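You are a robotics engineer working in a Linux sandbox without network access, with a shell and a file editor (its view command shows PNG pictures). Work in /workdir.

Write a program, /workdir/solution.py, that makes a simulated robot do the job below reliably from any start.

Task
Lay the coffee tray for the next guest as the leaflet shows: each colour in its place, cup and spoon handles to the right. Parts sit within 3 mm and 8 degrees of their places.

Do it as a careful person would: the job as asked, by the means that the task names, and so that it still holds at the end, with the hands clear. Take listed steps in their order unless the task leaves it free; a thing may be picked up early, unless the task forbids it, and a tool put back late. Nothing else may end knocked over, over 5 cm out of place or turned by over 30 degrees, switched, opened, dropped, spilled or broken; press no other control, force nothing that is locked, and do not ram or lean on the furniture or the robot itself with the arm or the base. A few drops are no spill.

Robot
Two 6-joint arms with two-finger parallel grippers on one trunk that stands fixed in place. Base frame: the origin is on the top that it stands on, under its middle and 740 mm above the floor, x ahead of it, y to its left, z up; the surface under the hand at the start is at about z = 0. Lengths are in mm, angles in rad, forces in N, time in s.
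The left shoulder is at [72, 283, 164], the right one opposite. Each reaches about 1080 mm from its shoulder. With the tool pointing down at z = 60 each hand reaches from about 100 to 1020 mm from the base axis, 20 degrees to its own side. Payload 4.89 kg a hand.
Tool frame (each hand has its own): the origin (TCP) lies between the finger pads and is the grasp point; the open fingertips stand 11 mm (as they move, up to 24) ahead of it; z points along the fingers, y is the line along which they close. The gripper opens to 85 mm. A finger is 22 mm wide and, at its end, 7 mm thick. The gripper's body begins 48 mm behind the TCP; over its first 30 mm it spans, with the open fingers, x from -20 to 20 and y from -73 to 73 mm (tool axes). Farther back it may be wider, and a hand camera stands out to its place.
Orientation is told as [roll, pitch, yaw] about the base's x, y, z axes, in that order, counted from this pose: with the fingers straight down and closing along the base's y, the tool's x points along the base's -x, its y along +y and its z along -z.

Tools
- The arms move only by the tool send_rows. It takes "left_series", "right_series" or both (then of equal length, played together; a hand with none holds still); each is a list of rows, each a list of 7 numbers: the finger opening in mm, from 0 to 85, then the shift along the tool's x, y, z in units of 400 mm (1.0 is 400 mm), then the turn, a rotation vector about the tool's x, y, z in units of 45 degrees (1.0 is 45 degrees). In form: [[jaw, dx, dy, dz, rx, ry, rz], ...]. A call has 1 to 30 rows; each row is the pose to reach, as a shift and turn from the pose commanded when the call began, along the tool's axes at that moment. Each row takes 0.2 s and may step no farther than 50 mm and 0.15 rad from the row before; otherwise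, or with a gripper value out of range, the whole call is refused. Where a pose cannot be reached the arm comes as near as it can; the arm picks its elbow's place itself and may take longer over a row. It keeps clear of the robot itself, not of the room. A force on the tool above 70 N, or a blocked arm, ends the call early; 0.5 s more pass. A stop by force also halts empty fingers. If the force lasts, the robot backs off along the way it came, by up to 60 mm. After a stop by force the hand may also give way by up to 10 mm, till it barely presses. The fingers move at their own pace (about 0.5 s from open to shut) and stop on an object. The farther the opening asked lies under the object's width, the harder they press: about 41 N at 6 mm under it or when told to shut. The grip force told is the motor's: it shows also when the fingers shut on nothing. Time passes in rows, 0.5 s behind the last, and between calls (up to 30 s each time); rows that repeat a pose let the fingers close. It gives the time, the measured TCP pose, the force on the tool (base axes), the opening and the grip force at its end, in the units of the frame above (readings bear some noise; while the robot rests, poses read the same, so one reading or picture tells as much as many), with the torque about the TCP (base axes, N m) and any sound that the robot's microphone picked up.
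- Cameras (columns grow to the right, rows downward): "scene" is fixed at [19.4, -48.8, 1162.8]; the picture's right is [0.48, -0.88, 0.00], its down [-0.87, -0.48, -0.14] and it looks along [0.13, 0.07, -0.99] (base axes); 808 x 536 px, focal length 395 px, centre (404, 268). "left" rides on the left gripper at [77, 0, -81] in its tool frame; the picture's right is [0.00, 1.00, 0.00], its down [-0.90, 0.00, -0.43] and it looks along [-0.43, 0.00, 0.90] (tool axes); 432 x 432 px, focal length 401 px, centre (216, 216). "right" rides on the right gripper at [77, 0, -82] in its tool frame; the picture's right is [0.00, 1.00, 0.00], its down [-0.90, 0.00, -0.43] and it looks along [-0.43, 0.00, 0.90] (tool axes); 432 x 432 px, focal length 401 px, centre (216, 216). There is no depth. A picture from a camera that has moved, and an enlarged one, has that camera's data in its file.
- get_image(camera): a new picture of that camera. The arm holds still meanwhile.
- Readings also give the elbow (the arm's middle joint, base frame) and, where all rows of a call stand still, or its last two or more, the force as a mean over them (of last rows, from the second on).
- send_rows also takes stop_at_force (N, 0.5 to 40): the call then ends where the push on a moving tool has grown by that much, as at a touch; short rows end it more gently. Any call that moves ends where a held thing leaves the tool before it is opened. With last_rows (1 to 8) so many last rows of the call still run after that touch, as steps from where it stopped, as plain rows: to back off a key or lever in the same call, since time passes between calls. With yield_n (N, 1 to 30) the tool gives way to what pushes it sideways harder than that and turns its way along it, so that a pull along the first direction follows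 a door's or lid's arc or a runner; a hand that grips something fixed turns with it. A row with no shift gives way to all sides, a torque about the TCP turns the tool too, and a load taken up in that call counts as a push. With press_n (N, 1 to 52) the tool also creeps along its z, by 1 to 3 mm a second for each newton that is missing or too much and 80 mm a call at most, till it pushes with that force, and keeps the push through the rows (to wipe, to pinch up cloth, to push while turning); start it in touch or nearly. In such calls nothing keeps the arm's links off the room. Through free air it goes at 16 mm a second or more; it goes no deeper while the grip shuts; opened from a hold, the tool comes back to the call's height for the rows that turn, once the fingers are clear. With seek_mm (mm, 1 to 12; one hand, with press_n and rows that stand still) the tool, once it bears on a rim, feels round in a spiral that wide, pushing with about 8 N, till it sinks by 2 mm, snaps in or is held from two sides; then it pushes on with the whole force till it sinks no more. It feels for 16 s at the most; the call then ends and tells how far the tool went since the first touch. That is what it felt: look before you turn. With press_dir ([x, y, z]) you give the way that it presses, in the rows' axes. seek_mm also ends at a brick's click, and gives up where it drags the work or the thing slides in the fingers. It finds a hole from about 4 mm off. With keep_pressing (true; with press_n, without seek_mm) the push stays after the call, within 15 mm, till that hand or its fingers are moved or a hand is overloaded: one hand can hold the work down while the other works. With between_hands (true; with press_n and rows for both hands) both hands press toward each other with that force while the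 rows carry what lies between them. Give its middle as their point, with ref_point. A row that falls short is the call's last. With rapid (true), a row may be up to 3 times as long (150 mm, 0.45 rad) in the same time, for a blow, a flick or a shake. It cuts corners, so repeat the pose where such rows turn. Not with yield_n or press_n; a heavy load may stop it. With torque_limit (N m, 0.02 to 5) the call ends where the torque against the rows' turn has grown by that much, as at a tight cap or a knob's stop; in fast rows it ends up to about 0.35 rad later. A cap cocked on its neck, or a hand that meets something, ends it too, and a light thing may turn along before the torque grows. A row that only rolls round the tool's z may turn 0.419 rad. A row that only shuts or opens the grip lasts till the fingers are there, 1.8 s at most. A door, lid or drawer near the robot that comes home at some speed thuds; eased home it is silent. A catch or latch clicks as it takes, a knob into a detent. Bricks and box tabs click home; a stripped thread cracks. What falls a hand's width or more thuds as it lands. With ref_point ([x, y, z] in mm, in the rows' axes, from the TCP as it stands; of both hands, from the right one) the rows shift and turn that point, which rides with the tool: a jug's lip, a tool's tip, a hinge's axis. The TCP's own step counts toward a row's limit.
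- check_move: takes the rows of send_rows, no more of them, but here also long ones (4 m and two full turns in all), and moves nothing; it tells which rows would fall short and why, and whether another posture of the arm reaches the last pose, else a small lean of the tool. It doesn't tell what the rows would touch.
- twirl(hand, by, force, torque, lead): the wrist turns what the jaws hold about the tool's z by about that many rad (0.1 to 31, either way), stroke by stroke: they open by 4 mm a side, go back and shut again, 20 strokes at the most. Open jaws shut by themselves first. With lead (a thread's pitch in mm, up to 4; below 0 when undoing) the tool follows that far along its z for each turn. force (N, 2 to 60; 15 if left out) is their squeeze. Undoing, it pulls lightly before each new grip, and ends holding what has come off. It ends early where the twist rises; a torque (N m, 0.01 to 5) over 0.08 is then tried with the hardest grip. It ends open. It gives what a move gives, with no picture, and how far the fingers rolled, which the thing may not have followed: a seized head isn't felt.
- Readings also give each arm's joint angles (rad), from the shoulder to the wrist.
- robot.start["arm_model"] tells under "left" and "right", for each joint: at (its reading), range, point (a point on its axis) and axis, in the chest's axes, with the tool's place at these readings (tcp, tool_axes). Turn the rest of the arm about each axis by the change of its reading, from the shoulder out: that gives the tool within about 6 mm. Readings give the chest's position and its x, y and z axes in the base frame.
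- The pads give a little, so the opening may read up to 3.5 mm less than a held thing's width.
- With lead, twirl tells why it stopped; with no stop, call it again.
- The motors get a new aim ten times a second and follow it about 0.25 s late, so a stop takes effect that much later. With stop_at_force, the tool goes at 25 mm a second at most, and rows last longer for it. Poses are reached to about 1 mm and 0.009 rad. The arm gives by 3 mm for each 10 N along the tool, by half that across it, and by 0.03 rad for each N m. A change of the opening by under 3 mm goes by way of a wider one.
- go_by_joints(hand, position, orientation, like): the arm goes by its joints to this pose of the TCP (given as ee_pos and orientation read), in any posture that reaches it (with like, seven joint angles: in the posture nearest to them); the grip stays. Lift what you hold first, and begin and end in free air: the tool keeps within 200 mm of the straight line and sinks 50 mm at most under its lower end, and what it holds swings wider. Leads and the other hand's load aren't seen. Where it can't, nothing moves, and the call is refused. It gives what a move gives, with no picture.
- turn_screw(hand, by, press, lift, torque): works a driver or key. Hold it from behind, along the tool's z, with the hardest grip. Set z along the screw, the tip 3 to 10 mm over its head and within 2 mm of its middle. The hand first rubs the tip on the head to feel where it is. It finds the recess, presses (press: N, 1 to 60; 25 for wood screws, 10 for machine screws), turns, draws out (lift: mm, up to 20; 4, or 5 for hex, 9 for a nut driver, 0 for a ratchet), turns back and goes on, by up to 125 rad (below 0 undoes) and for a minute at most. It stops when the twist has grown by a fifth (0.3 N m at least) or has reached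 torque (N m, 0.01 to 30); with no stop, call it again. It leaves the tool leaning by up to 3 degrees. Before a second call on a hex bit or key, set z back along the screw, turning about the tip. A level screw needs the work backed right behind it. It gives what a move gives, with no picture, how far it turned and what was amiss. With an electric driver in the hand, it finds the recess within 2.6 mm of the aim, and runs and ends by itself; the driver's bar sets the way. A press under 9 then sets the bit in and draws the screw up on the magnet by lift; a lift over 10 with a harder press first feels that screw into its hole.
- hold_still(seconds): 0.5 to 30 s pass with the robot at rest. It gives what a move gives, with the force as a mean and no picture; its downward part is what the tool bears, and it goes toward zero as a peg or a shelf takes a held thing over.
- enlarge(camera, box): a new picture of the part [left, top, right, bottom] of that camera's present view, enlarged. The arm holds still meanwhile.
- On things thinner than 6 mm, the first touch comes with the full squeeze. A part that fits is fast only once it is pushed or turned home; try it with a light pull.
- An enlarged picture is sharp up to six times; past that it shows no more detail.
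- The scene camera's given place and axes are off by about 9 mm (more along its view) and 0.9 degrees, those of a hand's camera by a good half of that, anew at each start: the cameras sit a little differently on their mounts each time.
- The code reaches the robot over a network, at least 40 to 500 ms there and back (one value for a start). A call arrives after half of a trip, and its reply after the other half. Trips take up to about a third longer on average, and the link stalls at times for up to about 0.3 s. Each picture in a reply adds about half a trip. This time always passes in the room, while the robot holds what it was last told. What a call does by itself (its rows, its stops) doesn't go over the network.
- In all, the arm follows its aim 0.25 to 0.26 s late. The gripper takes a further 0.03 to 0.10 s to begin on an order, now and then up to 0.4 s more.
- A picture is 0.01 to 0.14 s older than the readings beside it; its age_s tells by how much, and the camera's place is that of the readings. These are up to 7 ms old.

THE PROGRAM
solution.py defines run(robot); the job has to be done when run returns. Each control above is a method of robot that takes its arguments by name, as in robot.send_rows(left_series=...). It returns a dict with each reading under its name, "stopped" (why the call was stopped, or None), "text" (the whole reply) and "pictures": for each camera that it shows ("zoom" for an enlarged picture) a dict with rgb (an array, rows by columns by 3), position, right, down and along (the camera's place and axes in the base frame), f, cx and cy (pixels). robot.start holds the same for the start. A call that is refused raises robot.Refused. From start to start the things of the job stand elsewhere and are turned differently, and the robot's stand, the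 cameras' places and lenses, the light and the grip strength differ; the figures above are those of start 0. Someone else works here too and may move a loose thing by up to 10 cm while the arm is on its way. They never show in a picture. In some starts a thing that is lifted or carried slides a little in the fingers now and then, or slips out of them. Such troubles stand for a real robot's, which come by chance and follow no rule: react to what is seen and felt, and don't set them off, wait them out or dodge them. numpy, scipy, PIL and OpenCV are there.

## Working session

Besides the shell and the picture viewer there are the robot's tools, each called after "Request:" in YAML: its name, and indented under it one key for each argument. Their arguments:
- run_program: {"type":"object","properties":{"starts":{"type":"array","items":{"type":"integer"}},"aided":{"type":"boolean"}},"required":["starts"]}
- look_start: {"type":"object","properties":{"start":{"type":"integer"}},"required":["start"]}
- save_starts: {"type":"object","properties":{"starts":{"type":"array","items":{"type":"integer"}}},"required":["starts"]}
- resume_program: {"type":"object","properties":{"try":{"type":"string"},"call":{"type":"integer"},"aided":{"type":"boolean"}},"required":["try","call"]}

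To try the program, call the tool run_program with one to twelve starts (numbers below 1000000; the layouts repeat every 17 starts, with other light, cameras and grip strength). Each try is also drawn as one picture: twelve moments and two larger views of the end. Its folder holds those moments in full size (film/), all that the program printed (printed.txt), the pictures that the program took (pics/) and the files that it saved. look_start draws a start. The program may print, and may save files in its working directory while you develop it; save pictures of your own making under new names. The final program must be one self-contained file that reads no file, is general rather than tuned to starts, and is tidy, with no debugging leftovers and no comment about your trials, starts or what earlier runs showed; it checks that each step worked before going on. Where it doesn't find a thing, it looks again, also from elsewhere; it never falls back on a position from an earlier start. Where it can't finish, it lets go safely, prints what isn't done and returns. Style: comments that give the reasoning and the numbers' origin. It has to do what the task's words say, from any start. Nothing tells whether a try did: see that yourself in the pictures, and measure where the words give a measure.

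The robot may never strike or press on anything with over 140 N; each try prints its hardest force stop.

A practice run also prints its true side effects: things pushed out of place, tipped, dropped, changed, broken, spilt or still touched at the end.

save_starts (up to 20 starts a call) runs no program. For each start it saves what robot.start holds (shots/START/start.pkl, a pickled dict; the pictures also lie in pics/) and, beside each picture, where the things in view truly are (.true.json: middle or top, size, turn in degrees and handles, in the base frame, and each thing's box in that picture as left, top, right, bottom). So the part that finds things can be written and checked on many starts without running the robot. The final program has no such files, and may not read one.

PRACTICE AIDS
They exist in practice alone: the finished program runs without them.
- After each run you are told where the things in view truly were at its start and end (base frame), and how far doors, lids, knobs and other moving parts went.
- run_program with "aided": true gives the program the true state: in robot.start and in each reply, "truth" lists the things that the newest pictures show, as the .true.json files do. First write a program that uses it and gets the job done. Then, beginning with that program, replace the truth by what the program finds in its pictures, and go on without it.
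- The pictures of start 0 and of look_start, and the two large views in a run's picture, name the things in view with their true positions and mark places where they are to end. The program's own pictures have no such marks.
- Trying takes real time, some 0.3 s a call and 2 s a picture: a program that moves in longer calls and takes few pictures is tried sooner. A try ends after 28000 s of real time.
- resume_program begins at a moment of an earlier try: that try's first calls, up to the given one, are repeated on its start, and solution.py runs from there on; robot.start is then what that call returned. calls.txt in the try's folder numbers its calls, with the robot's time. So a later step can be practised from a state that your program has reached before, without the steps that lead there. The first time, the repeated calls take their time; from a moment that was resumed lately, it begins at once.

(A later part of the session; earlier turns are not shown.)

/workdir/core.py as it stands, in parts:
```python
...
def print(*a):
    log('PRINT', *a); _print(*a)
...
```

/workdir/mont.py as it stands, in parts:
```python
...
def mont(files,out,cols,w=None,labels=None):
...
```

Request:
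run_program:
  starts: [154,155,156,157,158,159,160,161,162,163,164,165]
  aided: false

```text
start 154: the program ran to its end; ended at 783 s after 464 calls; force stops 0; side effects: none; picture: runs/035_start154/film.png
truly, at the start (base frame, mm): tea packet middle [328.0, -340.0, 38.0], turned -90.0 degrees; tea packet middle [373.0, -340.0, 38.0], turned -90.0 degrees; tea packet middle [283.0, -340.0, 38.0], turned -90.0 degrees; coffee capsule middle [347.0, -257.0, 15.0], turned -38.0 degrees; coffee capsule middle [465.0, -417.0, 15.0], turned 7.0 degrees; coffee capsule middle [417.0, -299.0, 15.0], turned -156.0 degrees; coffee capsule middle [219.0, -371.0, 15.0], turned -98.0 degrees; milk pot middle [209.0, -257.0, 14.0], turned -86.0 degrees; milk pot middle [76.0, -213.0, 14.0], turned -177.0 degrees; sugar pot middle [279.0, 373.0, 22.0], turned 167.0 degrees; sugar pot lid middle [12.0, 144.0, 14.0], turned 40.0 degrees; espresso cup middle [343.0, 260.0, 28.0], turned 77.0 degrees; espresso cup middle [473.0, 261.0, 28.0], turned -30.0 degrees; espresso spoon middle [207.0, 263.0, 15.0], turned -90.0 degrees; espresso spoon middle [243.0, 263.0, 15.0], turned -90.0 degrees; leaflet middle [573.0, -24.0, 133.0], turned -88.0 degrees
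truly, at the end (base frame, mm): tea packet middle [389.0, 119.0, 52.0], turned -90.0 degrees; tea packet middle [389.0, 46.0, 52.0], turned 90.0 degrees; tea packet middle [388.0, -26.0, 52.0], turned -90.0 degrees; coffee capsule middle [319.0, 130.0, 24.0], turned -8.0 degrees; coffee capsule middle [318.0, 78.0, 24.0], turned 67.0 degrees; coffee capsule middle [318.0, 26.0, 24.0], turned -110.0 degrees; coffee capsule middle [317.0, -26.0, 24.0], turned -26.0 degrees; milk pot middle [304.0, -150.0, 23.0], turned -85.0 degrees; milk pot middle [303.0, -94.0, 23.0], turned 138.0 degrees; sugar pot middle [373.0, -135.0, 31.0], turned 121.0 degrees; sugar pot lid middle [373.0, -135.0, 60.0], turned 85.0 degrees; espresso cup middle [244.0, 109.0, 37.0], turned -91.0 degrees; espresso cup middle [244.0, 14.0, 37.0], turned -90.0 degrees; espresso spoon middle [254.0, -117.0, 28.0], turned -90.0 degrees; espresso spoon middle [221.0, -117.0, 28.0], turned -90.0 degrees
The tray is laid.

start 155: the program ran to its end; ended at 800 s after 419 calls; force stops 0; side effects: none; picture: runs/035_start155/film.png
truly, at the start (base frame, mm): tea packet middle [378.0, -290.0, 38.0], turned -90.0 degrees; tea packet middle [423.0, -290.0, 38.0], turned -90.0 degrees; tea packet middle [333.0, -290.0, 38.0], turned -90.0 degrees; coffee capsule middle [419.0, -428.0, 15.0], turned 133.0 degrees; coffee capsule middle [92.0, -209.0, 15.0], turned -143.0 degrees; coffee capsule middle [165.0, 100.0, 15.0], turned -138.0 degrees; coffee capsule middle [573.0, -304.0, 15.0], turned -171.0 degrees; milk pot middle [257.0, -230.0, 14.0], turned 4.0 degrees; sugar pot middle [75.0, 299.0, 22.0], turned 38.0 degrees; espresso cup middle [363.0, 282.0, 28.0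], turned -86.0 degrees; espresso cup middle [400.0, 417.0, 28.0], turned -123.0 degrees; espresso spoon middle [257.0, 313.0, 15.0], turned -90.0 degrees; espresso spoon middle [293.0, 313.0, 15.0], turned -90.0 degrees; leaflet middle [629.0, -14.0, 133.0], turned -88.0 degrees; coffee tray middle [356.0, 40.0, 19.0], turned -90.0 degrees
truly, at the end (base frame, mm): tea packet middle [438.0, 165.0, 52.0], turned -91.0 degrees; tea packet middle [437.0, 94.0, 52.0], turned -91.0 degrees; tea packet middle [436.0, 22.0, 52.0], turned -90.0 degrees; coffee capsule middle [368.0, 178.0, 24.0], turned -167.0 degrees; coffee capsule middle [368.0, 127.0, 24.0], turned -128.0 degrees; coffee capsule middle [368.0, 73.0, 24.0], turned -107.0 degrees; coffee capsule middle [367.0, 23.0, 24.0], turned -127.0 degrees; milk pot middle [352.0, -101.0, 23.0], turned 159.0 degrees; milk pot middle [352.0, -46.0, 23.0], turned 4.0 degrees; sugar pot middle [419.0, -87.0, 31.0], turned 38.0 degrees; sugar pot lid middle [419.0, -87.0, 60.0], turned -178.0 degrees; espresso cup middle [294.0, 158.0, 37.0], turned -91.0 degrees; espresso cup middle [293.0, 63.0, 37.0], turned -91.0 degrees; espresso spoon middle [270.0, -69.0, 28.0], turned -91.0 degrees; espresso spoon middle [302.0, -67.0, 28.0], turned -91.0 degrees
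The tray is laid.

start 156: the program ran to its end; ended at 702 s after 396 calls; force stops 0; side effects: none; picture: runs/035_start156/film.png
truly, at the start (base frame, mm): tea packet middle [378.0, -290.0, 38.0], turned -90.0 degrees; tea packet middle [423.0, -290.0, 38.0], turned -90.0 degrees; tea packet middle [333.0, -290.0, 38.0], turned -90.0 degrees; coffee capsule middle [532.0, -223.0, 15.0], turned 125.0 degrees; coffee capsule middle [128.0, 11.0, 15.0], turned -22.0 degrees; coffee capsule middle [236.0, -225.0, 15.0], turned -161.0 degrees; coffee capsule middle [521.0, -302.0, 15.0], turned -22.0 degrees; milk pot middle [236.0, -340.0, 14.0], turned 134.0 degrees; milk pot middle [490.0, -406.0, 14.0], turned -155.0 degrees; sugar pot middle [574.0, 305.0, 22.0], turned -6.0 degrees; sugar pot lid middle [477.0, 370.0, 14.0], turned -106.0 degrees; espresso cup middle [369.0, 354.0, 28.0], turned 77.0 degrees; espresso cup middle [460.0, 469.0, 28.0], turned 129.0 degrees; espresso spoon middle [257.0, 313.0, 15.0], turned -90.0 degrees; espresso spoon middle [293.0, 313.0, 15.0], turned -90.0 degrees; leaflet middle [626.0, 42.0, 133.0], turned -90.0 degrees
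truly, at the end (base frame, mm): tea packet middle [438.0, 168.0, 52.0], turned -90.0 degrees; tea packet middle [438.0, 96.0, 52.0], turned -90.0 degrees; tea packet middle [439.0, 22.0, 52.0], turned -90.0 degrees; coffee capsule middle [368.0, 180.0, 24.0], turned 156.0 degrees; coffee capsule middle [368.0, 127.0, 24.0], turned -38.0 degrees; coffee capsule middle [369.0, 76.0, 24.0], turned -147.0 degrees; coffee capsule middle [369.0, 23.0, 24.0], turned 24.0 degrees; milk pot middle [352.0, -45.0, 23.0], turned 149.0 degrees; milk pot middle [353.0, -100.0, 23.0], turned -94.0 degrees; espresso cup middle [295.0, 158.0, 37.0], turned -90.0 degrees; espresso cup middle [294.0, 63.0, 37.0], turned -90.0 degrees; espresso spoon middle [304.0, -68.0, 28.0], turned -90.0 degrees; espresso spoon middle [271.0, -66.0, 28.0], turned -90.0 degrees; light bulb middle [278.0, 775.0, 36.0], turned -90.0 degrees
The tray is laid.

start 157: the program ran to its end; ended at 673 s after 403 calls; force stops 0; side effects: none; picture: runs/035_start157/film.png
truly, at the start (base frame, mm): tea packet middle [378.0, -340.0, 38.0], turned -90.0 degrees; tea packet middle [423.0, -340.0, 38.0], turned -90.0 degrees; tea packet middle [333.0, -340.0, 38.0], turned -90.0 degrees; coffee capsule middle [79.0, -23.0, 15.0], turned 87.0 degrees; coffee capsule middle [342.0, -488.0, 15.0], turned -27.0 degrees; coffee capsule middle [197.0, -312.0, 15.0], turned 18.0 degrees; coffee capsule middle [518.0, -348.0, 15.0], turned 32.0 degrees; milk pot middle [134.0, -226.0, 14.0], turned 133.0 degrees; milk pot middle [286.0, -259.0, 14.0], turned -98.0 degrees; sugar pot middle [552.0, 283.0, 22.0], turned -5.0 degrees; sugar pot lid middle [394.0, 343.0, 14.0], turned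 -11.0 degrees; espresso cup middle [441.0, 250.0, 28.0], turned -82.0 degrees; espresso cup middle [280.0, 395.0, 28.0], turned -45.0 degrees; espresso spoon middle [257.0, 263.0, 15.0], turned -90.0 degrees; espresso spoon middle [293.0, 263.0, 15.0], turned -90.0 degrees; leaflet middle [604.0, 9.0, 133.0], turned -86.0 degrees
truly, at the end (base frame, mm): tea packet middle [438.0, 119.0, 52.0], turned -90.0 degrees; tea packet middle [439.0, 46.0, 52.0], turned -90.0 degrees; tea packet middle [438.0, -26.0, 52.0], turned -90.0 degrees; coffee capsule middle [368.0, 130.0, 24.0], turned -4.0 degrees; coffee capsule middle [368.0, 78.0, 24.0], turned 48.0 degrees; coffee capsule middle [368.0, 26.0, 24.0], turned 63.0 degrees; coffee capsule middle [368.0, -26.0, 24.0], turned 62.0 degrees; milk pot middle [353.0, -94.0, 23.0], turned 103.0 degrees; milk pot middle [354.0, -150.0, 23.0], turned -76.0 degrees; sugar pot middle [421.0, -134.0, 31.0], turned -20.0 degrees; sugar pot lid middle [421.0, -134.0, 60.0], turned -56.0 degrees; espresso cup middle [294.0, 14.0, 37.0], turned -90.0 degrees; espresso cup middle [294.0, 109.0, 37.0], turned -90.0 degrees; espresso spoon middle [305.0, -118.0, 28.0], turned -90.0 degrees; espresso spoon middle [271.0, -116.0, 28.0], turned -90.0 degrees
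The tray is laid.

start 158: the program ran to its end; ended at 759 s after 427 calls; force stops 0; side effects: none; picture: runs/035_start158/film.png
truly, at the start (base frame, mm): tea packet middle [378.0, -290.0, 38.0], turned -90.0 degrees; tea packet middle [423.0, -290.0, 38.0], turned -90.0 degrees; tea packet middle [333.0, -290.0, 38.0], turned -90.0 degrees; coffee capsule middle [419.0, -212.0, 15.0], turned -19.0 degrees; coffee capsule middle [139.0, -90.0, 15.0], turned 168.0 degrees; coffee capsule middle [154.0, -156.0, 15.0], turned 84.0 degrees; coffee capsule middle [137.0, -307.0, 15.0], turned -89.0 degrees; milk pot middle [196.0, -254.0, 14.0], turned -164.0 degrees; milk pot middle [414.0, -414.0, 14.0], turned -176.0 degrees; sugar pot middle [147.0, 149.0, 22.0], turned -96.0 degrees; sugar pot lid middle [512.0, 274.0, 14.0], turned -20.0 degrees; espresso cup middle [434.0, 338.0, 28.0], turned -95.0 degrees; espresso cup middle [368.0, 450.0, 28.0], turned -108.0 degrees; espresso spoon middle [257.0, 313.0, 15.0], turned -90.0 degrees; espresso spoon middle [293.0, 313.0, 15.0], turned -90.0 degrees; leaflet middle [602.0, -22.0, 133.0], turned -85.0 degrees
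truly, at the end (base frame, mm): tea packet middle [439.0, 168.0, 52.0], turned -90.0 degrees; tea packet middle [437.0, 95.0, 52.0], turned -90.0 degrees; tea packet middle [438.0, 24.0, 52.0], turned -90.0 degrees; coffee capsule middle [369.0, 180.0, 24.0], turned 12.0 degrees; coffee capsule middle [368.0, 129.0, 24.0], turned 153.0 degrees; coffee capsule middle [368.0, 75.0, 24.0], turned 71.0 degrees; coffee capsule middle [369.0, 24.0, 24.0], turned -74.0 degrees; milk pot middle [354.0, -45.0, 23.0], turned -164.0 degrees; milk pot middle [353.0, -99.0, 23.0], turned -132.0 degrees; sugar pot middle [422.0, -85.0, 31.0], turned -81.0 degrees; sugar pot lid middle [422.0, -85.0, 60.0], turned -66.0 degrees; espresso cup middle [295.0, 64.0, 37.0], turned -90.0 degrees; espresso cup middle [294.0, 159.0, 37.0], turned -90.0 degrees; espresso spoon middle [304.0, -66.0, 28.0], turned -90.0 degrees; espresso spoon middle [270.0, -67.0, 28.0], turned -90.0 degrees
The tray is laid.

start 159: the program ran to its end; ended at 718 s after 403 calls; force stops 0; side effects: none; picture: runs/035_start159/film.png
truly, at the start (base frame, mm): tea packet middle [328.0, -290.0, 38.0], turned -90.0 degrees; tea packet middle [373.0, -290.0, 38.0], turned -90.0 degrees; tea packet middle [283.0, -290.0, 38.0], turned -90.0 degrees; coffee capsule middle [309.0, -429.0, 15.0], turned 147.0 degrees; coffee capsule middle [213.0, -231.0, 15.0], turned -139.0 degrees; coffee capsule middle [134.0, 31.0, 15.0], turned -110.0 degrees; coffee capsule middle [385.0, -200.0, 15.0], turned -34.0 degrees; milk pot middle [-8.0, -160.0, 14.0], turned 101.0 degrees; milk pot middle [581.0, -216.0, 14.0], turned -65.0 degrees; sugar pot middle [428.0, 286.0, 22.0],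 turned -110.0 degrees; sugar pot lid middle [556.0, 364.0, 14.0], turned -155.0 degrees; espresso cup middle [321.0, 330.0, 28.0], turned 26.0 degrees; espresso cup middle [358.0, 452.0, 28.0], turned -105.0 degrees; espresso spoon middle [207.0, 313.0, 15.0], turned -90.0 degrees; espresso spoon middle [243.0, 313.0, 15.0], turned -90.0 degrees; leaflet middle [580.0, 46.0, 133.0], turned -90.0 degrees
truly, at the end (base frame, mm): coffee capsule middle [318.0, 179.0, 24.0], turned -168.0 degrees; coffee capsule middle [319.0, 127.0, 24.0], turned -80.0 degrees; coffee capsule middle [319.0, 76.0, 24.0], turned -125.0 degrees; coffee capsule middle [317.0, 23.0, 24.0], turned -4.0 degrees; milk pot middle [304.0, -45.0, 23.0], turned 56.0 degrees; milk pot middle [303.0, -100.0, 23.0], turned -80.0 degrees; sugar pot middle [371.0, -86.0, 31.0], turned -155.0 degrees; sugar pot lid middle [371.0, -85.0, 60.0], turned 146.0 degrees; espresso cup middle [244.0, 159.0, 37.0], turned -90.0 degrees; espresso cup middle [244.0, 64.0, 37.0], turned -90.0 degrees; espresso spoon middle [254.0, -66.0, 28.0], turned -90.0 degrees; espresso spoon middle [221.0, -66.0, 28.0], turned -90.0 degrees; opal tube middle [348.0, 775.0, 45.0], turned -90.0 degrees
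The tray is laid.

start 160: the program ran to its end; ended at 685 s after 410 calls; force stops 0; side effects: none; picture: runs/035_start160/film.png
truly, at the start (base frame, mm): tea packet middle [378.0, -290.0, 38.0], turned -90.0 degrees; tea packet middle [423.0, -290.0, 38.0], turned -90.0 degrees; tea packet middle [333.0, -290.0, 38.0], turned -90.0 degrees; coffee capsule middle [179.0, -119.0, 15.0], turned 27.0 degrees; coffee capsule middle [92.0, -162.0, 15.0], turned -157.0 degrees; coffee capsule middle [444.0, -199.0, 15.0], turned -79.0 degrees; coffee capsule middle [522.0, -304.0, 15.0], turned 85.0 degrees; milk pot middle [103.0, -250.0, 14.0], turned -39.0 degrees; milk pot middle [435.0, -394.0, 14.0], turned -68.0 degrees; sugar pot middle [185.0, 200.0, 22.0], turned 5.0 degrees; sugar pot lid middle [238.0, 427.0, 14.0], turned -6.0 degrees; espresso cup middle [399.0, 322.0, 28.0], turned 57.0 degrees; espresso cup middle [525.0, 454.0, 28.0], turned -160.0 degrees; espresso spoon middle [257.0, 313.0, 15.0], turned -90.0 degrees; espresso spoon middle [293.0, 313.0, 15.0], turned -90.0 degrees; leaflet middle [610.0, 113.0, 133.0], turned -92.0 degrees
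truly, at the end (base frame, mm): tea packet middle [438.0, 169.0, 52.0], turned -90.0 degrees; tea packet middle [438.0, 97.0, 52.0], turned -90.0 degrees; tea packet middle [438.0, 24.0, 52.0], turned -90.0 degrees; coffee capsule middle [369.0, 180.0, 24.0], turned 11.0 degrees; coffee capsule middle [369.0, 128.0, 24.0], turned 174.0 degrees; coffee capsule middle [368.0, 75.0, 24.0], turned -49.0 degrees; coffee capsule middle [368.0, 24.0, 24.0], turned 147.0 degrees; milk pot middle [353.0, -44.0, 23.0], turned -84.0 degrees; milk pot middle [354.0, -99.0, 23.0], turned -23.0 degrees; sugar pot middle [422.0, -86.0, 31.0], turned 6.0 degrees; sugar pot lid middle [421.0, -86.0, 60.0], turned -52.0 degrees; espresso cup middle [294.0, 64.0, 37.0], turned -90.0 degrees; espresso spoon middle [304.0, -66.0, 28.0], turned -90.0 degrees; espresso spoon middle [271.0, -67.0, 28.0], turned -90.0 degrees
The tray is laid.

start 161: the program ran to its end; ended at 751 s after 422 calls; force stops 0; side effects: none; picture: runs/035_start161/film.png
truly, at the start (base frame, mm): tea packet middle [378.0, -240.0, 38.0], turned -90.0 degrees; tea packet middle [333.0, -240.0, 38.0], turned -90.0 degrees; coffee capsule middle [264.0, -243.0, 15.0], turned -34.0 degrees; coffee capsule middle [81.0, -223.0, 15.0], turned 38.0 degrees; coffee capsule middle [519.0, -211.0, 15.0], turned 68.0 degrees; coffee capsule middle [238.0, -360.0, 15.0], turned -116.0 degrees; milk pot middle [239.0, -171.0, 14.0], turned -148.0 degrees; milk pot middle [166.0, -78.0, 14.0], turned 22.0 degrees; sugar pot middle [475.0, 355.0, 22.0], turned -70.0 degrees; sugar pot lid middle [295.0, 489.0, 14.0], turned 172.0 degrees; espresso cup middle [379.0, 404.0, 28.0], turned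 97.0 degrees; espresso cup middle [533.0, 490.0, 28.0], turned 1.0 degrees; espresso spoon middle [257.0, 363.0, 15.0], turned -90.0 degrees; espresso spoon middle [293.0, 363.0, 15.0], turned -90.0 degrees; leaflet middle [629.0, 52.0, 133.0], turned -90.0 degrees
truly, at the end (base frame, mm): tea packet middle [439.0, 217.0, 52.0], turned -90.0 degrees; coffee capsule middle [369.0, 74.0, 24.0], turned -41.0 degrees; milk pot middle [354.0, -50.0, 23.0], turned -163.0 degrees; milk pot middle [354.0, 5.0, 23.0], turned -9.0 degrees; sugar pot middle [423.0, -36.0, 31.0], turned -100.0 degrees; espresso cup middle [294.0, 208.0, 37.0], turned -90.0 degrees; espresso cup middle [294.0, 113.0, 37.0], turned -90.0 degrees; espresso spoon middle [270.0, -17.0, 28.0], turned -90.0 degrees; espresso spoon middle [305.0, -17.0, 28.0], turned -90.0 degrees
The tray is laid.

start 162: the program ran to its end; ended at 1173 s after 577 calls; force stops 0; side effects: none; picture: runs/035_start162/film.png
truly, at the start (base frame, mm): tea packet middle [328.0, -840.0, 38.0], turned -90.0 degrees; tea packet middle [373.0, -840.0, 38.0], turned -90.0 degrees; tea packet middle [283.0, -840.0, 38.0], turned -90.0 degrees; coffee capsule middle [244.0, -1016.0, 15.0], turned 65.0 degrees; coffee capsule middle [322.0, -955.0, 15.0], turned -126.0 degrees; coffee capsule middle [463.0, -925.0, 15.0], turned 43.0 degrees; coffee capsule middle [466.0, -815.0, 15.0], turned -25.0 degrees; milk pot middle [58.0, -609.0, 14.0], turned 112.0 degrees; milk pot middle [59.0, -849.0, 14.0], turned 111.0 degrees; sugar pot middle [69.0, -228.0, 22.0], turned 51.0 degrees; sugar pot lid middle [565.0, -170.0, 14.0], turned 20.0 degrees; espresso cup middle [330.0, -265.0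, 28.0], turned -88.0 degrees; espresso cup middle [272.0, -118.0, 28.0], turned -100.0 degrees; espresso spoon middle [207.0, -237.0, 15.0], turned -90.0 degrees; espresso spoon middle [243.0, -237.0, 15.0], turned -90.0 degrees; lamp shade middle [388.0, 75.0, 54.0], turned -90.0 degrees
truly, at the end (base frame, mm): tea packet middle [386.0, -381.0, 52.0], turned -90.0 degrees; tea packet middle [386.0, -454.0, 52.0], turned -90.0 degrees; tea packet middle [387.0, -525.0, 52.0], turned -90.0 degrees; coffee capsule middle [316.0, -370.0, 24.0], turned 157.0 degrees; coffee capsule middle [317.0, -421.0, 24.0], turned -16.0 degrees; coffee capsule middle [316.0, -473.0, 24.0], turned 43.0 degrees; milk pot middle [302.0, -649.0, 23.0], turned -90.0 degrees; sugar pot lid middle [372.0, -634.0, 60.0], turned -40.0 degrees; espresso cup middle [243.0, -486.0, 37.0], turned -86.0 degrees; espresso cup middle [242.0, -390.0, 37.0], turned -87.0 degrees; espresso spoon middle [253.0, -615.0, 28.0], turned -90.0 degrees; espresso spoon middle [220.0, -616.0, 28.0], turned -90.0 degrees
The tray is laid.

start 163: the program ran to its end; ended at 778 s after 400 calls; force stops 0; side effects: none; picture: runs/035_start163/film.png
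truly, at the start (base frame, mm): tea packet middle [328.0, -340.0, 38.0], turned -90.0 degrees; tea packet middle [373.0, -340.0, 38.0], turned -90.0 degrees; tea packet middle [283.0, -340.0, 38.0], turned -90.0 degrees; coffee capsule middle [10.0, -213.0, 15.0], turned 18.0 degrees; coffee capsule middle [495.0, -373.0, 15.0], turned 106.0 degrees; coffee capsule middle [456.0, -456.0, 15.0], turned -152.0 degrees; coffee capsule middle [215.0, -394.0, 15.0], turned -17.0 degrees; milk pot middle [435.0, -247.0, 14.0], turned -14.0 degrees; milk pot middle [535.0, -282.0, 14.0], turned -84.0 degrees; sugar pot middle [214.0, 429.0, 22.0], turned -111.0 degrees; espresso cup middle [326.0, 233.0, 28.0], turned -88.0 degrees; espresso cup middle [325.0, 354.0, 28.0], turned -64.0 degrees; espresso spoon middle [243.0, 263.0, 15.0], turned -90.0 degrees; leaflet middle [551.0, 38.0, 133.0], turned -86.0 degrees; coffee tray middle [306.0, -10.0, 19.0], turned -90.0 degrees
truly, at the end (base frame, mm): tea packet middle [388.0, 119.0, 52.0], turned -90.0 degrees; coffee capsule middle [318.0, 130.0, 24.0], turned -42.0 degrees; coffee capsule middle [317.0, 79.0, 24.0], turned 166.0 degrees; coffee capsule middle [318.0, 26.0, 24.0], turned -92.0 degrees; coffee capsule middle [317.0, -26.0, 24.0], turned 73.0 degrees; milk pot middle [302.0, -94.0, 23.0], turned 1.0 degrees; sugar pot middle [370.0, -134.0, 31.0], turned -140.0 degrees; espresso cup middle [243.0, 15.0, 37.0], turned -90.0 degrees; espresso cup middle [244.0, 110.0, 37.0], turned -90.0 degrees; espresso spoon middle [252.0, -116.0, 28.0], turned -91.0 degrees; espresso spoon middle [219.0, -116.0, 28.0], turned -90.0 degrees; opal tube middle [348.0, 725.0, 45.0], turned -90.0 degrees
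The tray is laid.

start 164: the program ran to its end; ended at 713 s after 411 calls; force stops 0; side effects: none; picture: runs/035_start164/film.png
truly, at the start (base frame, mm): tea packet middle [378.0, -290.0, 38.0], turned -90.0 degrees; tea packet middle [423.0, -290.0, 38.0], turned -90.0 degrees; tea packet middle [333.0, -290.0, 38.0], turned -90.0 degrees; coffee capsule middle [267.0, -428.0, 15.0], turned -60.0 degrees; coffee capsule middle [491.0, -406.0, 15.0], turned 118.0 degrees; coffee capsule middle [121.0, -94.0, 15.0], turned -90.0 degrees; coffee capsule middle [122.0, -253.0, 15.0], turned -98.0 degrees; milk pot middle [493.0, -256.0, 14.0], turned 41.0 degrees; milk pot middle [182.0, -129.0, 14.0], turned -102.0 degrees; sugar pot middle [524.0, 331.0, 22.0], turned -140.0 degrees; sugar pot lid middle [542.0, 446.0, 14.0], turned 19.0 degrees; espresso cup middle [372.0, 315.0, 28.0], turned -104.0 degrees; espresso cup middle [435.0, 454.0, 28.0], turned 145.0 degrees; espresso spoon middle [257.0, 313.0, 15.0], turned -90.0 degrees; espresso spoon middle [293.0, 313.0, 15.0], turned -90.0 degrees; leaflet middle [601.0, 43.0, 133.0], turned -93.0 degrees
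truly, at the end (base frame, mm): tea packet middle [439.0, 97.0, 52.0], turned -90.0 degrees; tea packet middle [438.0, 24.0, 52.0], turned -90.0 degrees; coffee capsule middle [368.0, 180.0, 24.0], turned -15.0 degrees; coffee capsule middle [369.0, 128.0, 24.0], turned 178.0 degrees; coffee capsule middle [368.0, 76.0, 24.0], turned -104.0 degrees; coffee capsule middle [369.0, 24.0, 24.0], turned -82.0 degrees; milk pot middle [354.0, -99.0, 23.0], turned 71.0 degrees; milk pot middle [354.0, -44.0, 23.0], turned -118.0 degrees; sugar pot middle [423.0, -84.0, 31.0], turned 173.0 degrees; sugar pot lid middle [424.0, -83.0, 60.0], turned -42.0 degrees; espresso cup middle [294.0, 159.0, 37.0], turned -90.0 degrees; espresso cup middle [295.0, 64.0, 37.0], turned -90.0 degrees; espresso spoon middle [305.0, -66.0, 28.0], turned -90.0 degrees; espresso spoon middle [272.0, -67.0, 28.0], turned -90.0 degrees
The tray is laid.

start 165: the program ran to its end; ended at 703 s after 409 calls; force stops 0; side effects: none; picture: runs/035_start165/film.png
truly, at the start (base frame, mm): tea packet middle [378.0, -390.0, 38.0], turned -90.0 degrees; tea packet middle [423.0, -390.0, 38.0], turned -90.0 degrees; tea packet middle [333.0, -390.0, 38.0], turned -90.0 degrees; coffee capsule middle [521.0, -407.0, 15.0], turned -95.0 degrees; coffee capsule middle [512.0, -470.0, 15.0], turned 101.0 degrees; coffee capsule middle [154.0, -317.0, 15.0], turned 0.0 degrees; milk pot middle [130.0, -42.0, 14.0], turned 11.0 degrees; milk pot middle [304.0, -499.0, 14.0], turned -115.0 degrees; sugar pot middle [153.0, 253.0, 22.0], turned -47.0 degrees; sugar pot lid middle [551.0, 261.0, 14.0], turned -136.0 degrees; espresso cup middle [437.0, 197.0, 28.0],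 turned -67.0 degrees; espresso cup middle [234.0, 367.0, 28.0], turned 148.0 degrees; espresso spoon middle [257.0, 213.0, 15.0], turned -90.0 degrees; espresso spoon middle [293.0, 213.0, 15.0], turned -90.0 degrees; leaflet middle [614.0, -126.0, 133.0], turned -90.0 degrees; coffee tray middle [356.0, -60.0, 19.0], turned -90.0 degrees
truly, at the end (base frame, mm): tea packet middle [438.0, -6.0, 52.0], turned -89.0 degrees; tea packet middle [438.0, -76.0, 52.0], turned -90.0 degrees; coffee capsule middle [369.0, 79.0, 24.0], turned -35.0 degrees; coffee capsule middle [367.0, -24.0, 24.0], turned 146.0 degrees; coffee capsule middle [367.0, -77.0, 24.0], turned 59.0 degrees; milk pot middle [353.0, -145.0, 23.0], turned -19.0 degrees; milk pot middle [352.0, -200.0, 23.0], turned -41.0 degrees; sugar pot middle [421.0, -186.0, 31.0], turned -47.0 degrees; sugar pot lid middle [422.0, -187.0, 60.0], turned 179.0 degrees; espresso cup middle [294.0, -37.0, 37.0], turned -90.0 degrees; espresso cup middle [295.0, 58.0, 37.0], turned -87.0 degrees; espresso spoon middle [303.0, -167.0, 28.0], turned -90.0 degrees; espresso spoon middle [271.0, -167.0, 28.0], turned -90.0 degrees
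The tray is laid.
```

```bash
cd /workdir && ls runs/035_start154 runs/035_start154/film; ls runs/035_start154/pics | tail -8; cat mont.py; python3 -c "
from PIL import Image
print(Image.open('runs/035_start154/film.png').size)"
```

```text
runs/035_start154:
calls.txt
film
film.png
pics
printed.txt
solution.py

runs/035_start154/film:
00_0s.png
01_31s.png
02_57s.png
03_102s.png
04_134s.png
05_167s.png
06_239s.png
07_299s.png
08_376s.png
09_523s.png
10_648s.png
11_783s.png
500_left.json
500_left.png
503_left.json
503_left.png
506_left.json
506_left.png
509_left.json
509_left.png
import sys
from PIL import Image, ImageDraw
def mont(files,out,cols,w=None,labels=None):
    ims=[Image.open(f).convert('RGB') if isinstance(f,str) else Image.fromarray(f) for f in files]
    if w: ims=[i.resize((w,int(i.height*w/i.width)),Image.LANCZOS) for i in ims]
    W=max(i.width for i in ims);H=max(i.height for i in ims)
    rows=(len(ims)+cols-1)//cols
    m=Image.new('RGB',(W*cols,H*rows))
    for k,i in enumerate(ims):
        m.paste(i,((k%cols)*W,(k//cols)*H))
        if labels: ImageDraw.Draw(m).text(((k%cols)*W+3,(k//cols)*H+3),str(labels[k]),fill=(255,255,0))
    m.save(out)
if __name__=='__main__':
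    mont(sys.argv[4:],sys.argv[1],int(sys.argv[2]),int(sys.argv[3]) or None,[f.split('/')[-1] for f in sys.argv[4:]])
(1280, 1000)
```

View /workdir/runs/035_start162/film.png

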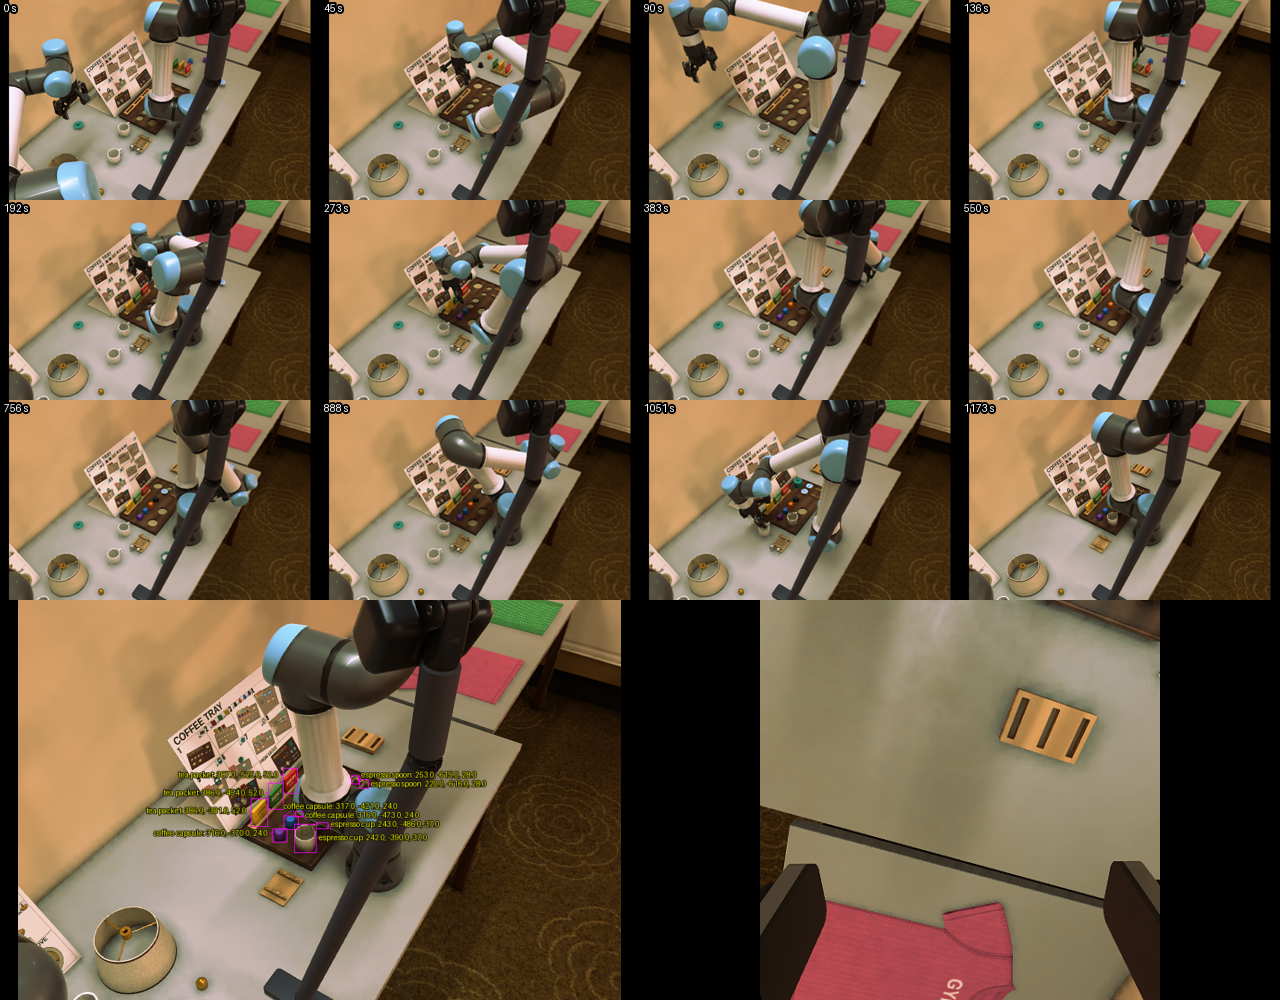

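```bash
cd /workdir && cat > chk.py <<'EOF'
import sys,glob,os,json
from mont import mont
def row(run,n=4):
    fs=sorted(glob.glob(run+'/pics/*.png'),key=lambda f:int(os.path.basename(f).split('_')[0]))
    z=[f for f in fs if 'zoom' in f]
    hand=[f for f in fs if 'zoom' not in f and 'scene' not in f]
    return [z[0]]+hand[-n:]
out=sys.argv[1]; files=[];labels=[]
for r in sys.argv[2:]:
    fs=row(r); files+=fs; labels+=[r.split('start')[-1]+' '+os.path.basename(f) for f in fs]
mont(files,out,5,300,labels)
EOF
ls runs/035_start154/pics | grep -c png; ls runs/035_start154/pics | grep zoom | head -3
python3 chk.py v/c35a.png runs/035_start15[4-7]; python3 chk.py v/c35b.png runs/035_start15[89] runs/035_start16[01];  python3 chk.py v/c35c.png runs/035_start16[2-5]
```

```text
106
035_zoom.json
035_zoom.png
064_zoom.json
```

View /workdir/v/c35a.png

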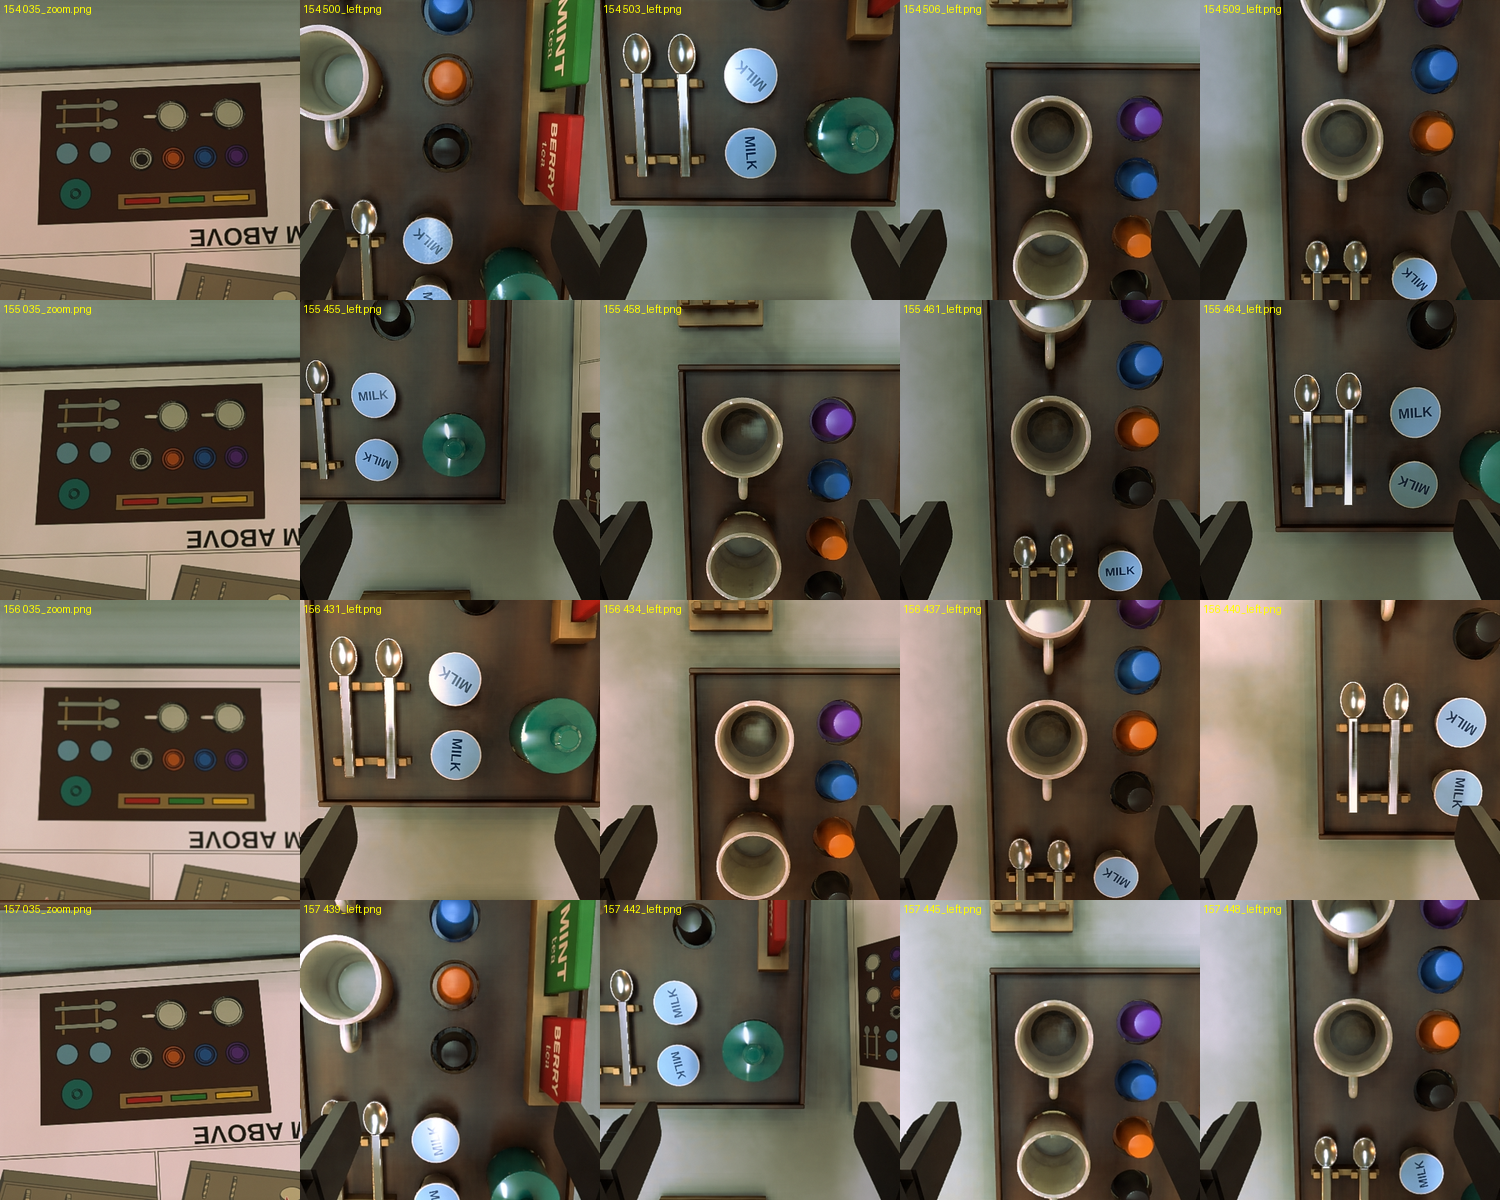

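```bash
cd /workdir && cat > chk.py <<'EOF'
import sys,glob,os,json
from mont import mont
def row(run,n=7):
    fs=sorted(glob.glob(run+'/pics/*.png'),key=lambda f:int(os.path.basename(f).split('_')[0]))
    z=[f for f in fs if 'zoom' in f]
    hand=[f for f in fs if 'zoom' not in f and 'scene' not in f]
    return [z[0]]+hand[-n:]
out=sys.argv[1]; files=[];labels=[]
for r in sys.argv[2:]:
    fs=row(r); files+=fs; labels+=[r.split('start')[-1]+' '+os.path.basename(f) for f in fs]
mont(files,out,8,200,labels)
EOF
python3 chk.py v/c35a.png runs/035_start15[4-9];  python3 chk.py v/c35b.png runs/035_start16[0-5]
```

```text
(no output)
```

View /workdir/v/c35a.png

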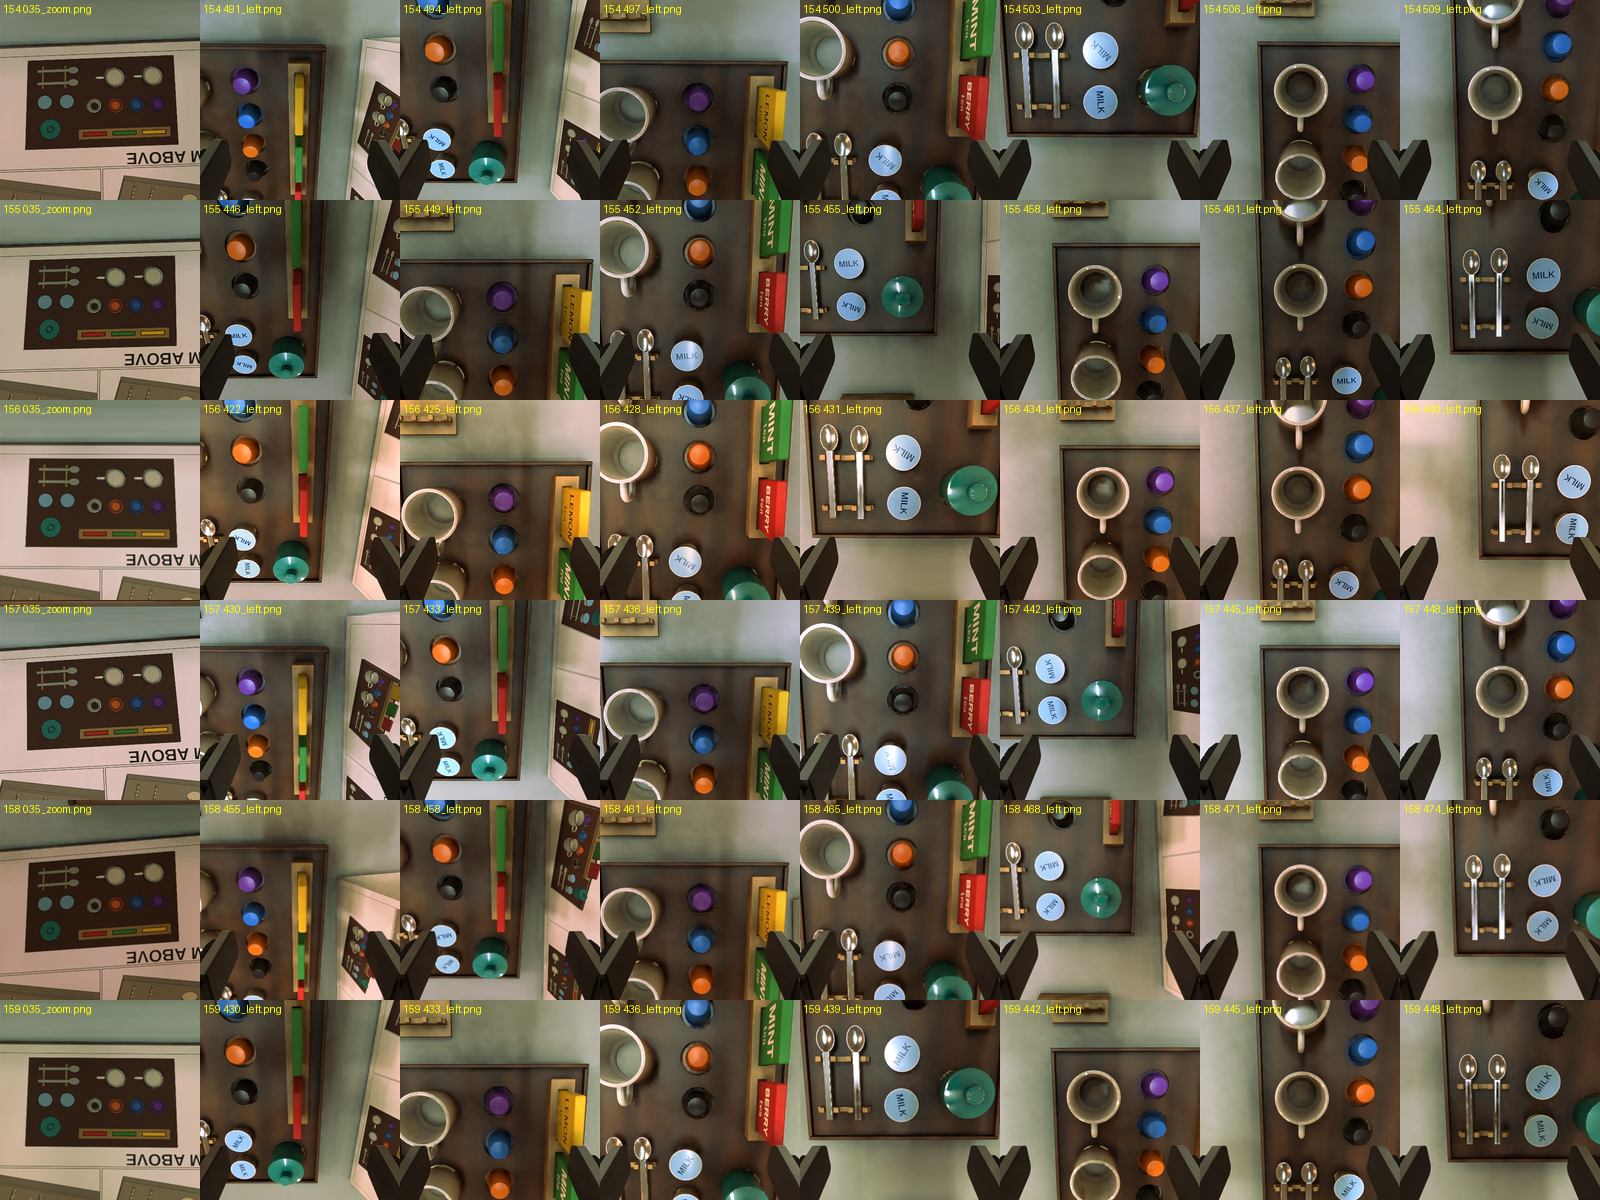

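View /workdir/v/c35b.png

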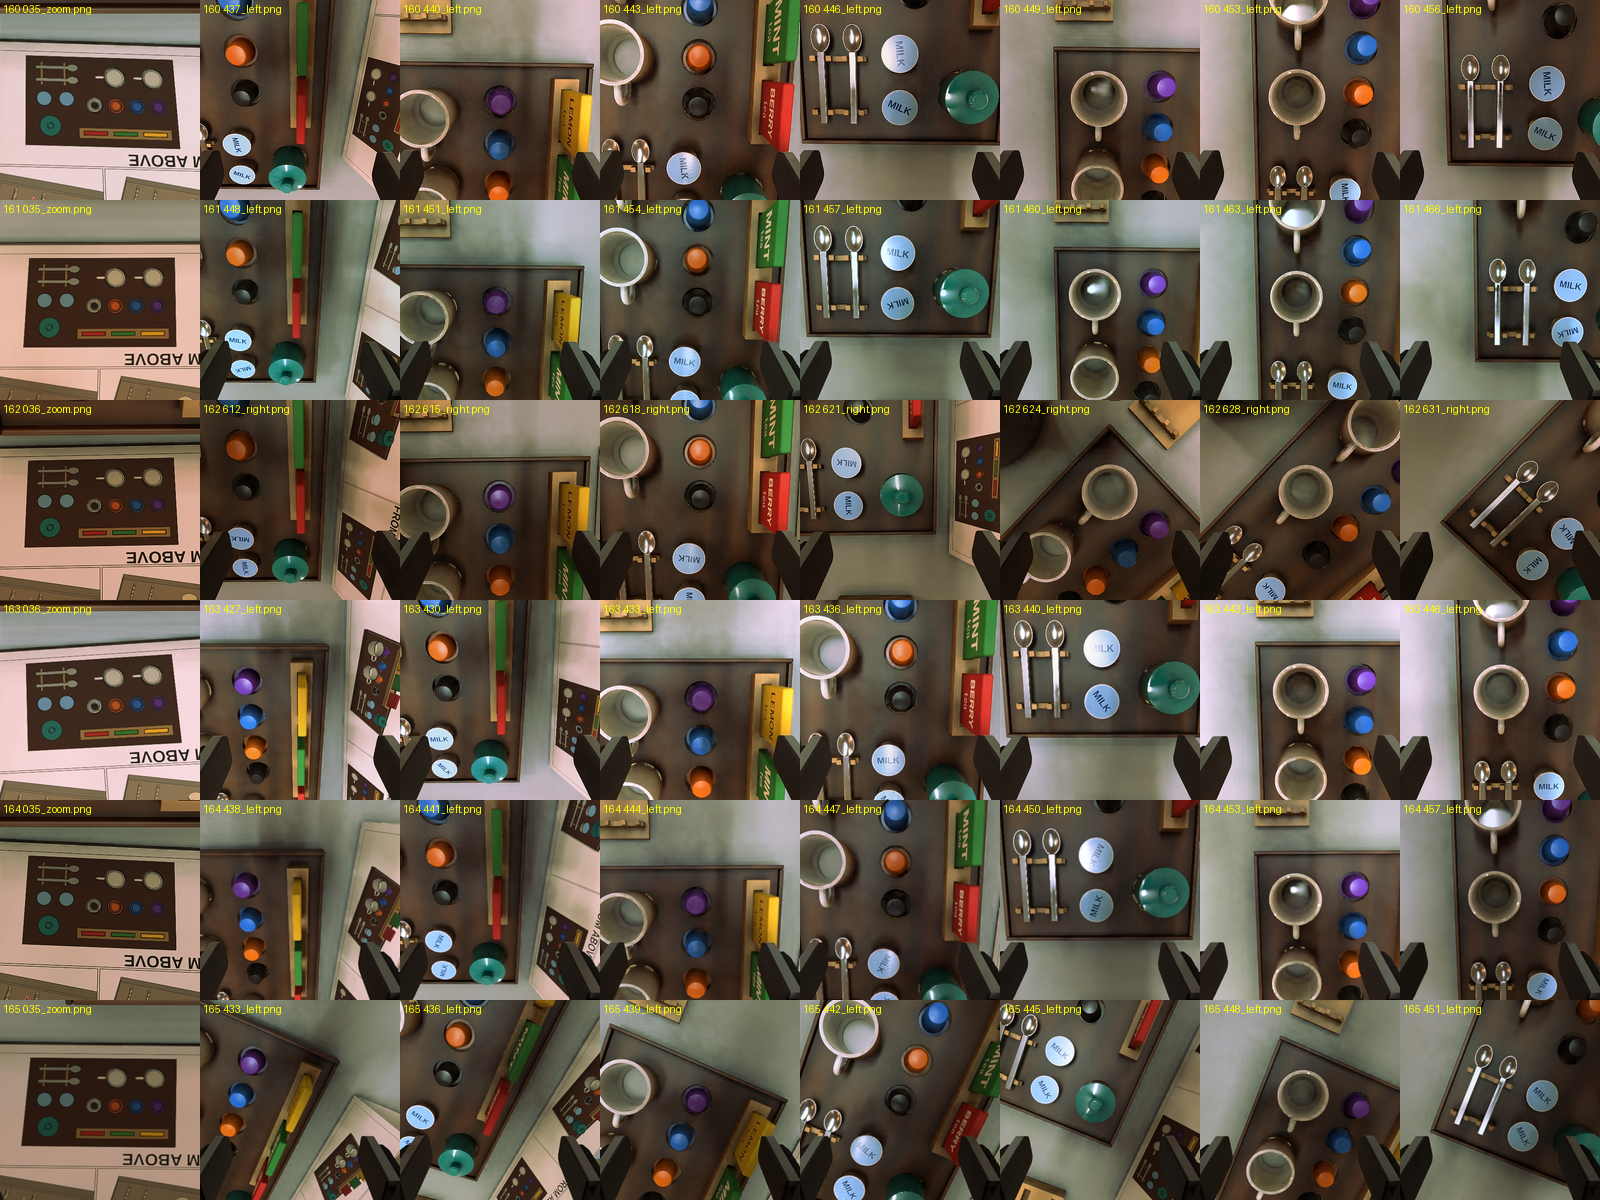

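```bash
cd /workdir && cat runs/035_start154/printed.txt; sed -n '1,5p;70,110p' runs/035_start154/calls.txt | cut -c1-170; ls runs/035_start154/pics | head -5; cat runs/035_start154/pics/509_left.json | head -c 600
```

```text
The tray is laid.
1 1.6 s send_rows
2 3.0 s send_rows
3 3.2 s check_move
4 7.8 s send_rows
5 8.0 s check_move
70 110.3 s send_rows
71 110.4 s get_image
72 113.6 s enlarge
73 113.9 s enlarge
74 114.1 s enlarge
75 114.4 s enlarge
76 114.8 s check_move
77 117.8 s send_rows
78 118.0 s get_image
79 121.5 s check_move
80 126.1 s send_rows
81 127.3 s send_rows
82 127.5 s get_image
83 128.6 s send_rows
84 130.7 s send_rows
85 131.9 s send_rows
86 133.5 s send_rows
87 133.7 s check_move
88 139.0 s send_rows
89 139.1 s get_image
90 140.9 s send_rows
91 142.0 s send_rows
92 145.8 s send_rows
93 147.0 s send_rows
94 148.8 s send_rows
95 149.0 s check_move
96 150.2 s send_rows
97 150.4 s get_image
98 151.1 s check_move
99 154.5 s send_rows
100 155.7 s send_rows
101 155.9 s get_image
102 157.1 s send_rows
103 159.1 s send_rows
104 160.3 s send_rows
105 161.9 s send_rows
106 162.2 s check_move
107 166.8 s send_rows
108 166.9 s get_image
109 167.6 s check_move
110 168.8 s send_rows
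000_left.json
000_left.png
000_right.json
000_right.png
000_scene.json
{"position": [247.4, 44.2, 254.9], "right": [1.0, -0.0038, 0.0031], "down": [-0.0042, -0.9895, 0.1445], "along": [0.0025, -0.1445, -0.9895], "f": 400.9, "cx": 216.0, "cy": 216.0, "age_s": 0.044}
```

```bash
cd /workdir && for r in runs/035_start*; do echo $r $(wc -l < $r/calls.txt); done; cat runs/035_start*/calls.txt | sed 's/[-0-9.]\+//g' | cut -c1-140 | sort | uniq -c | sort -rn | head -30
```

```text
runs/035_start154 464
runs/035_start155 419
runs/035_start156 396
runs/035_start157 403
runs/035_start158 427
runs/035_start159 403
runs/035_start160 410
runs/035_start161 422
runs/035_start162 577
runs/035_start163 400
runs/035_start164 411
runs/035_start165 409
   3018   s send_rows
   1034   s check_move
    961   s get_image
    128   s enlarge
```

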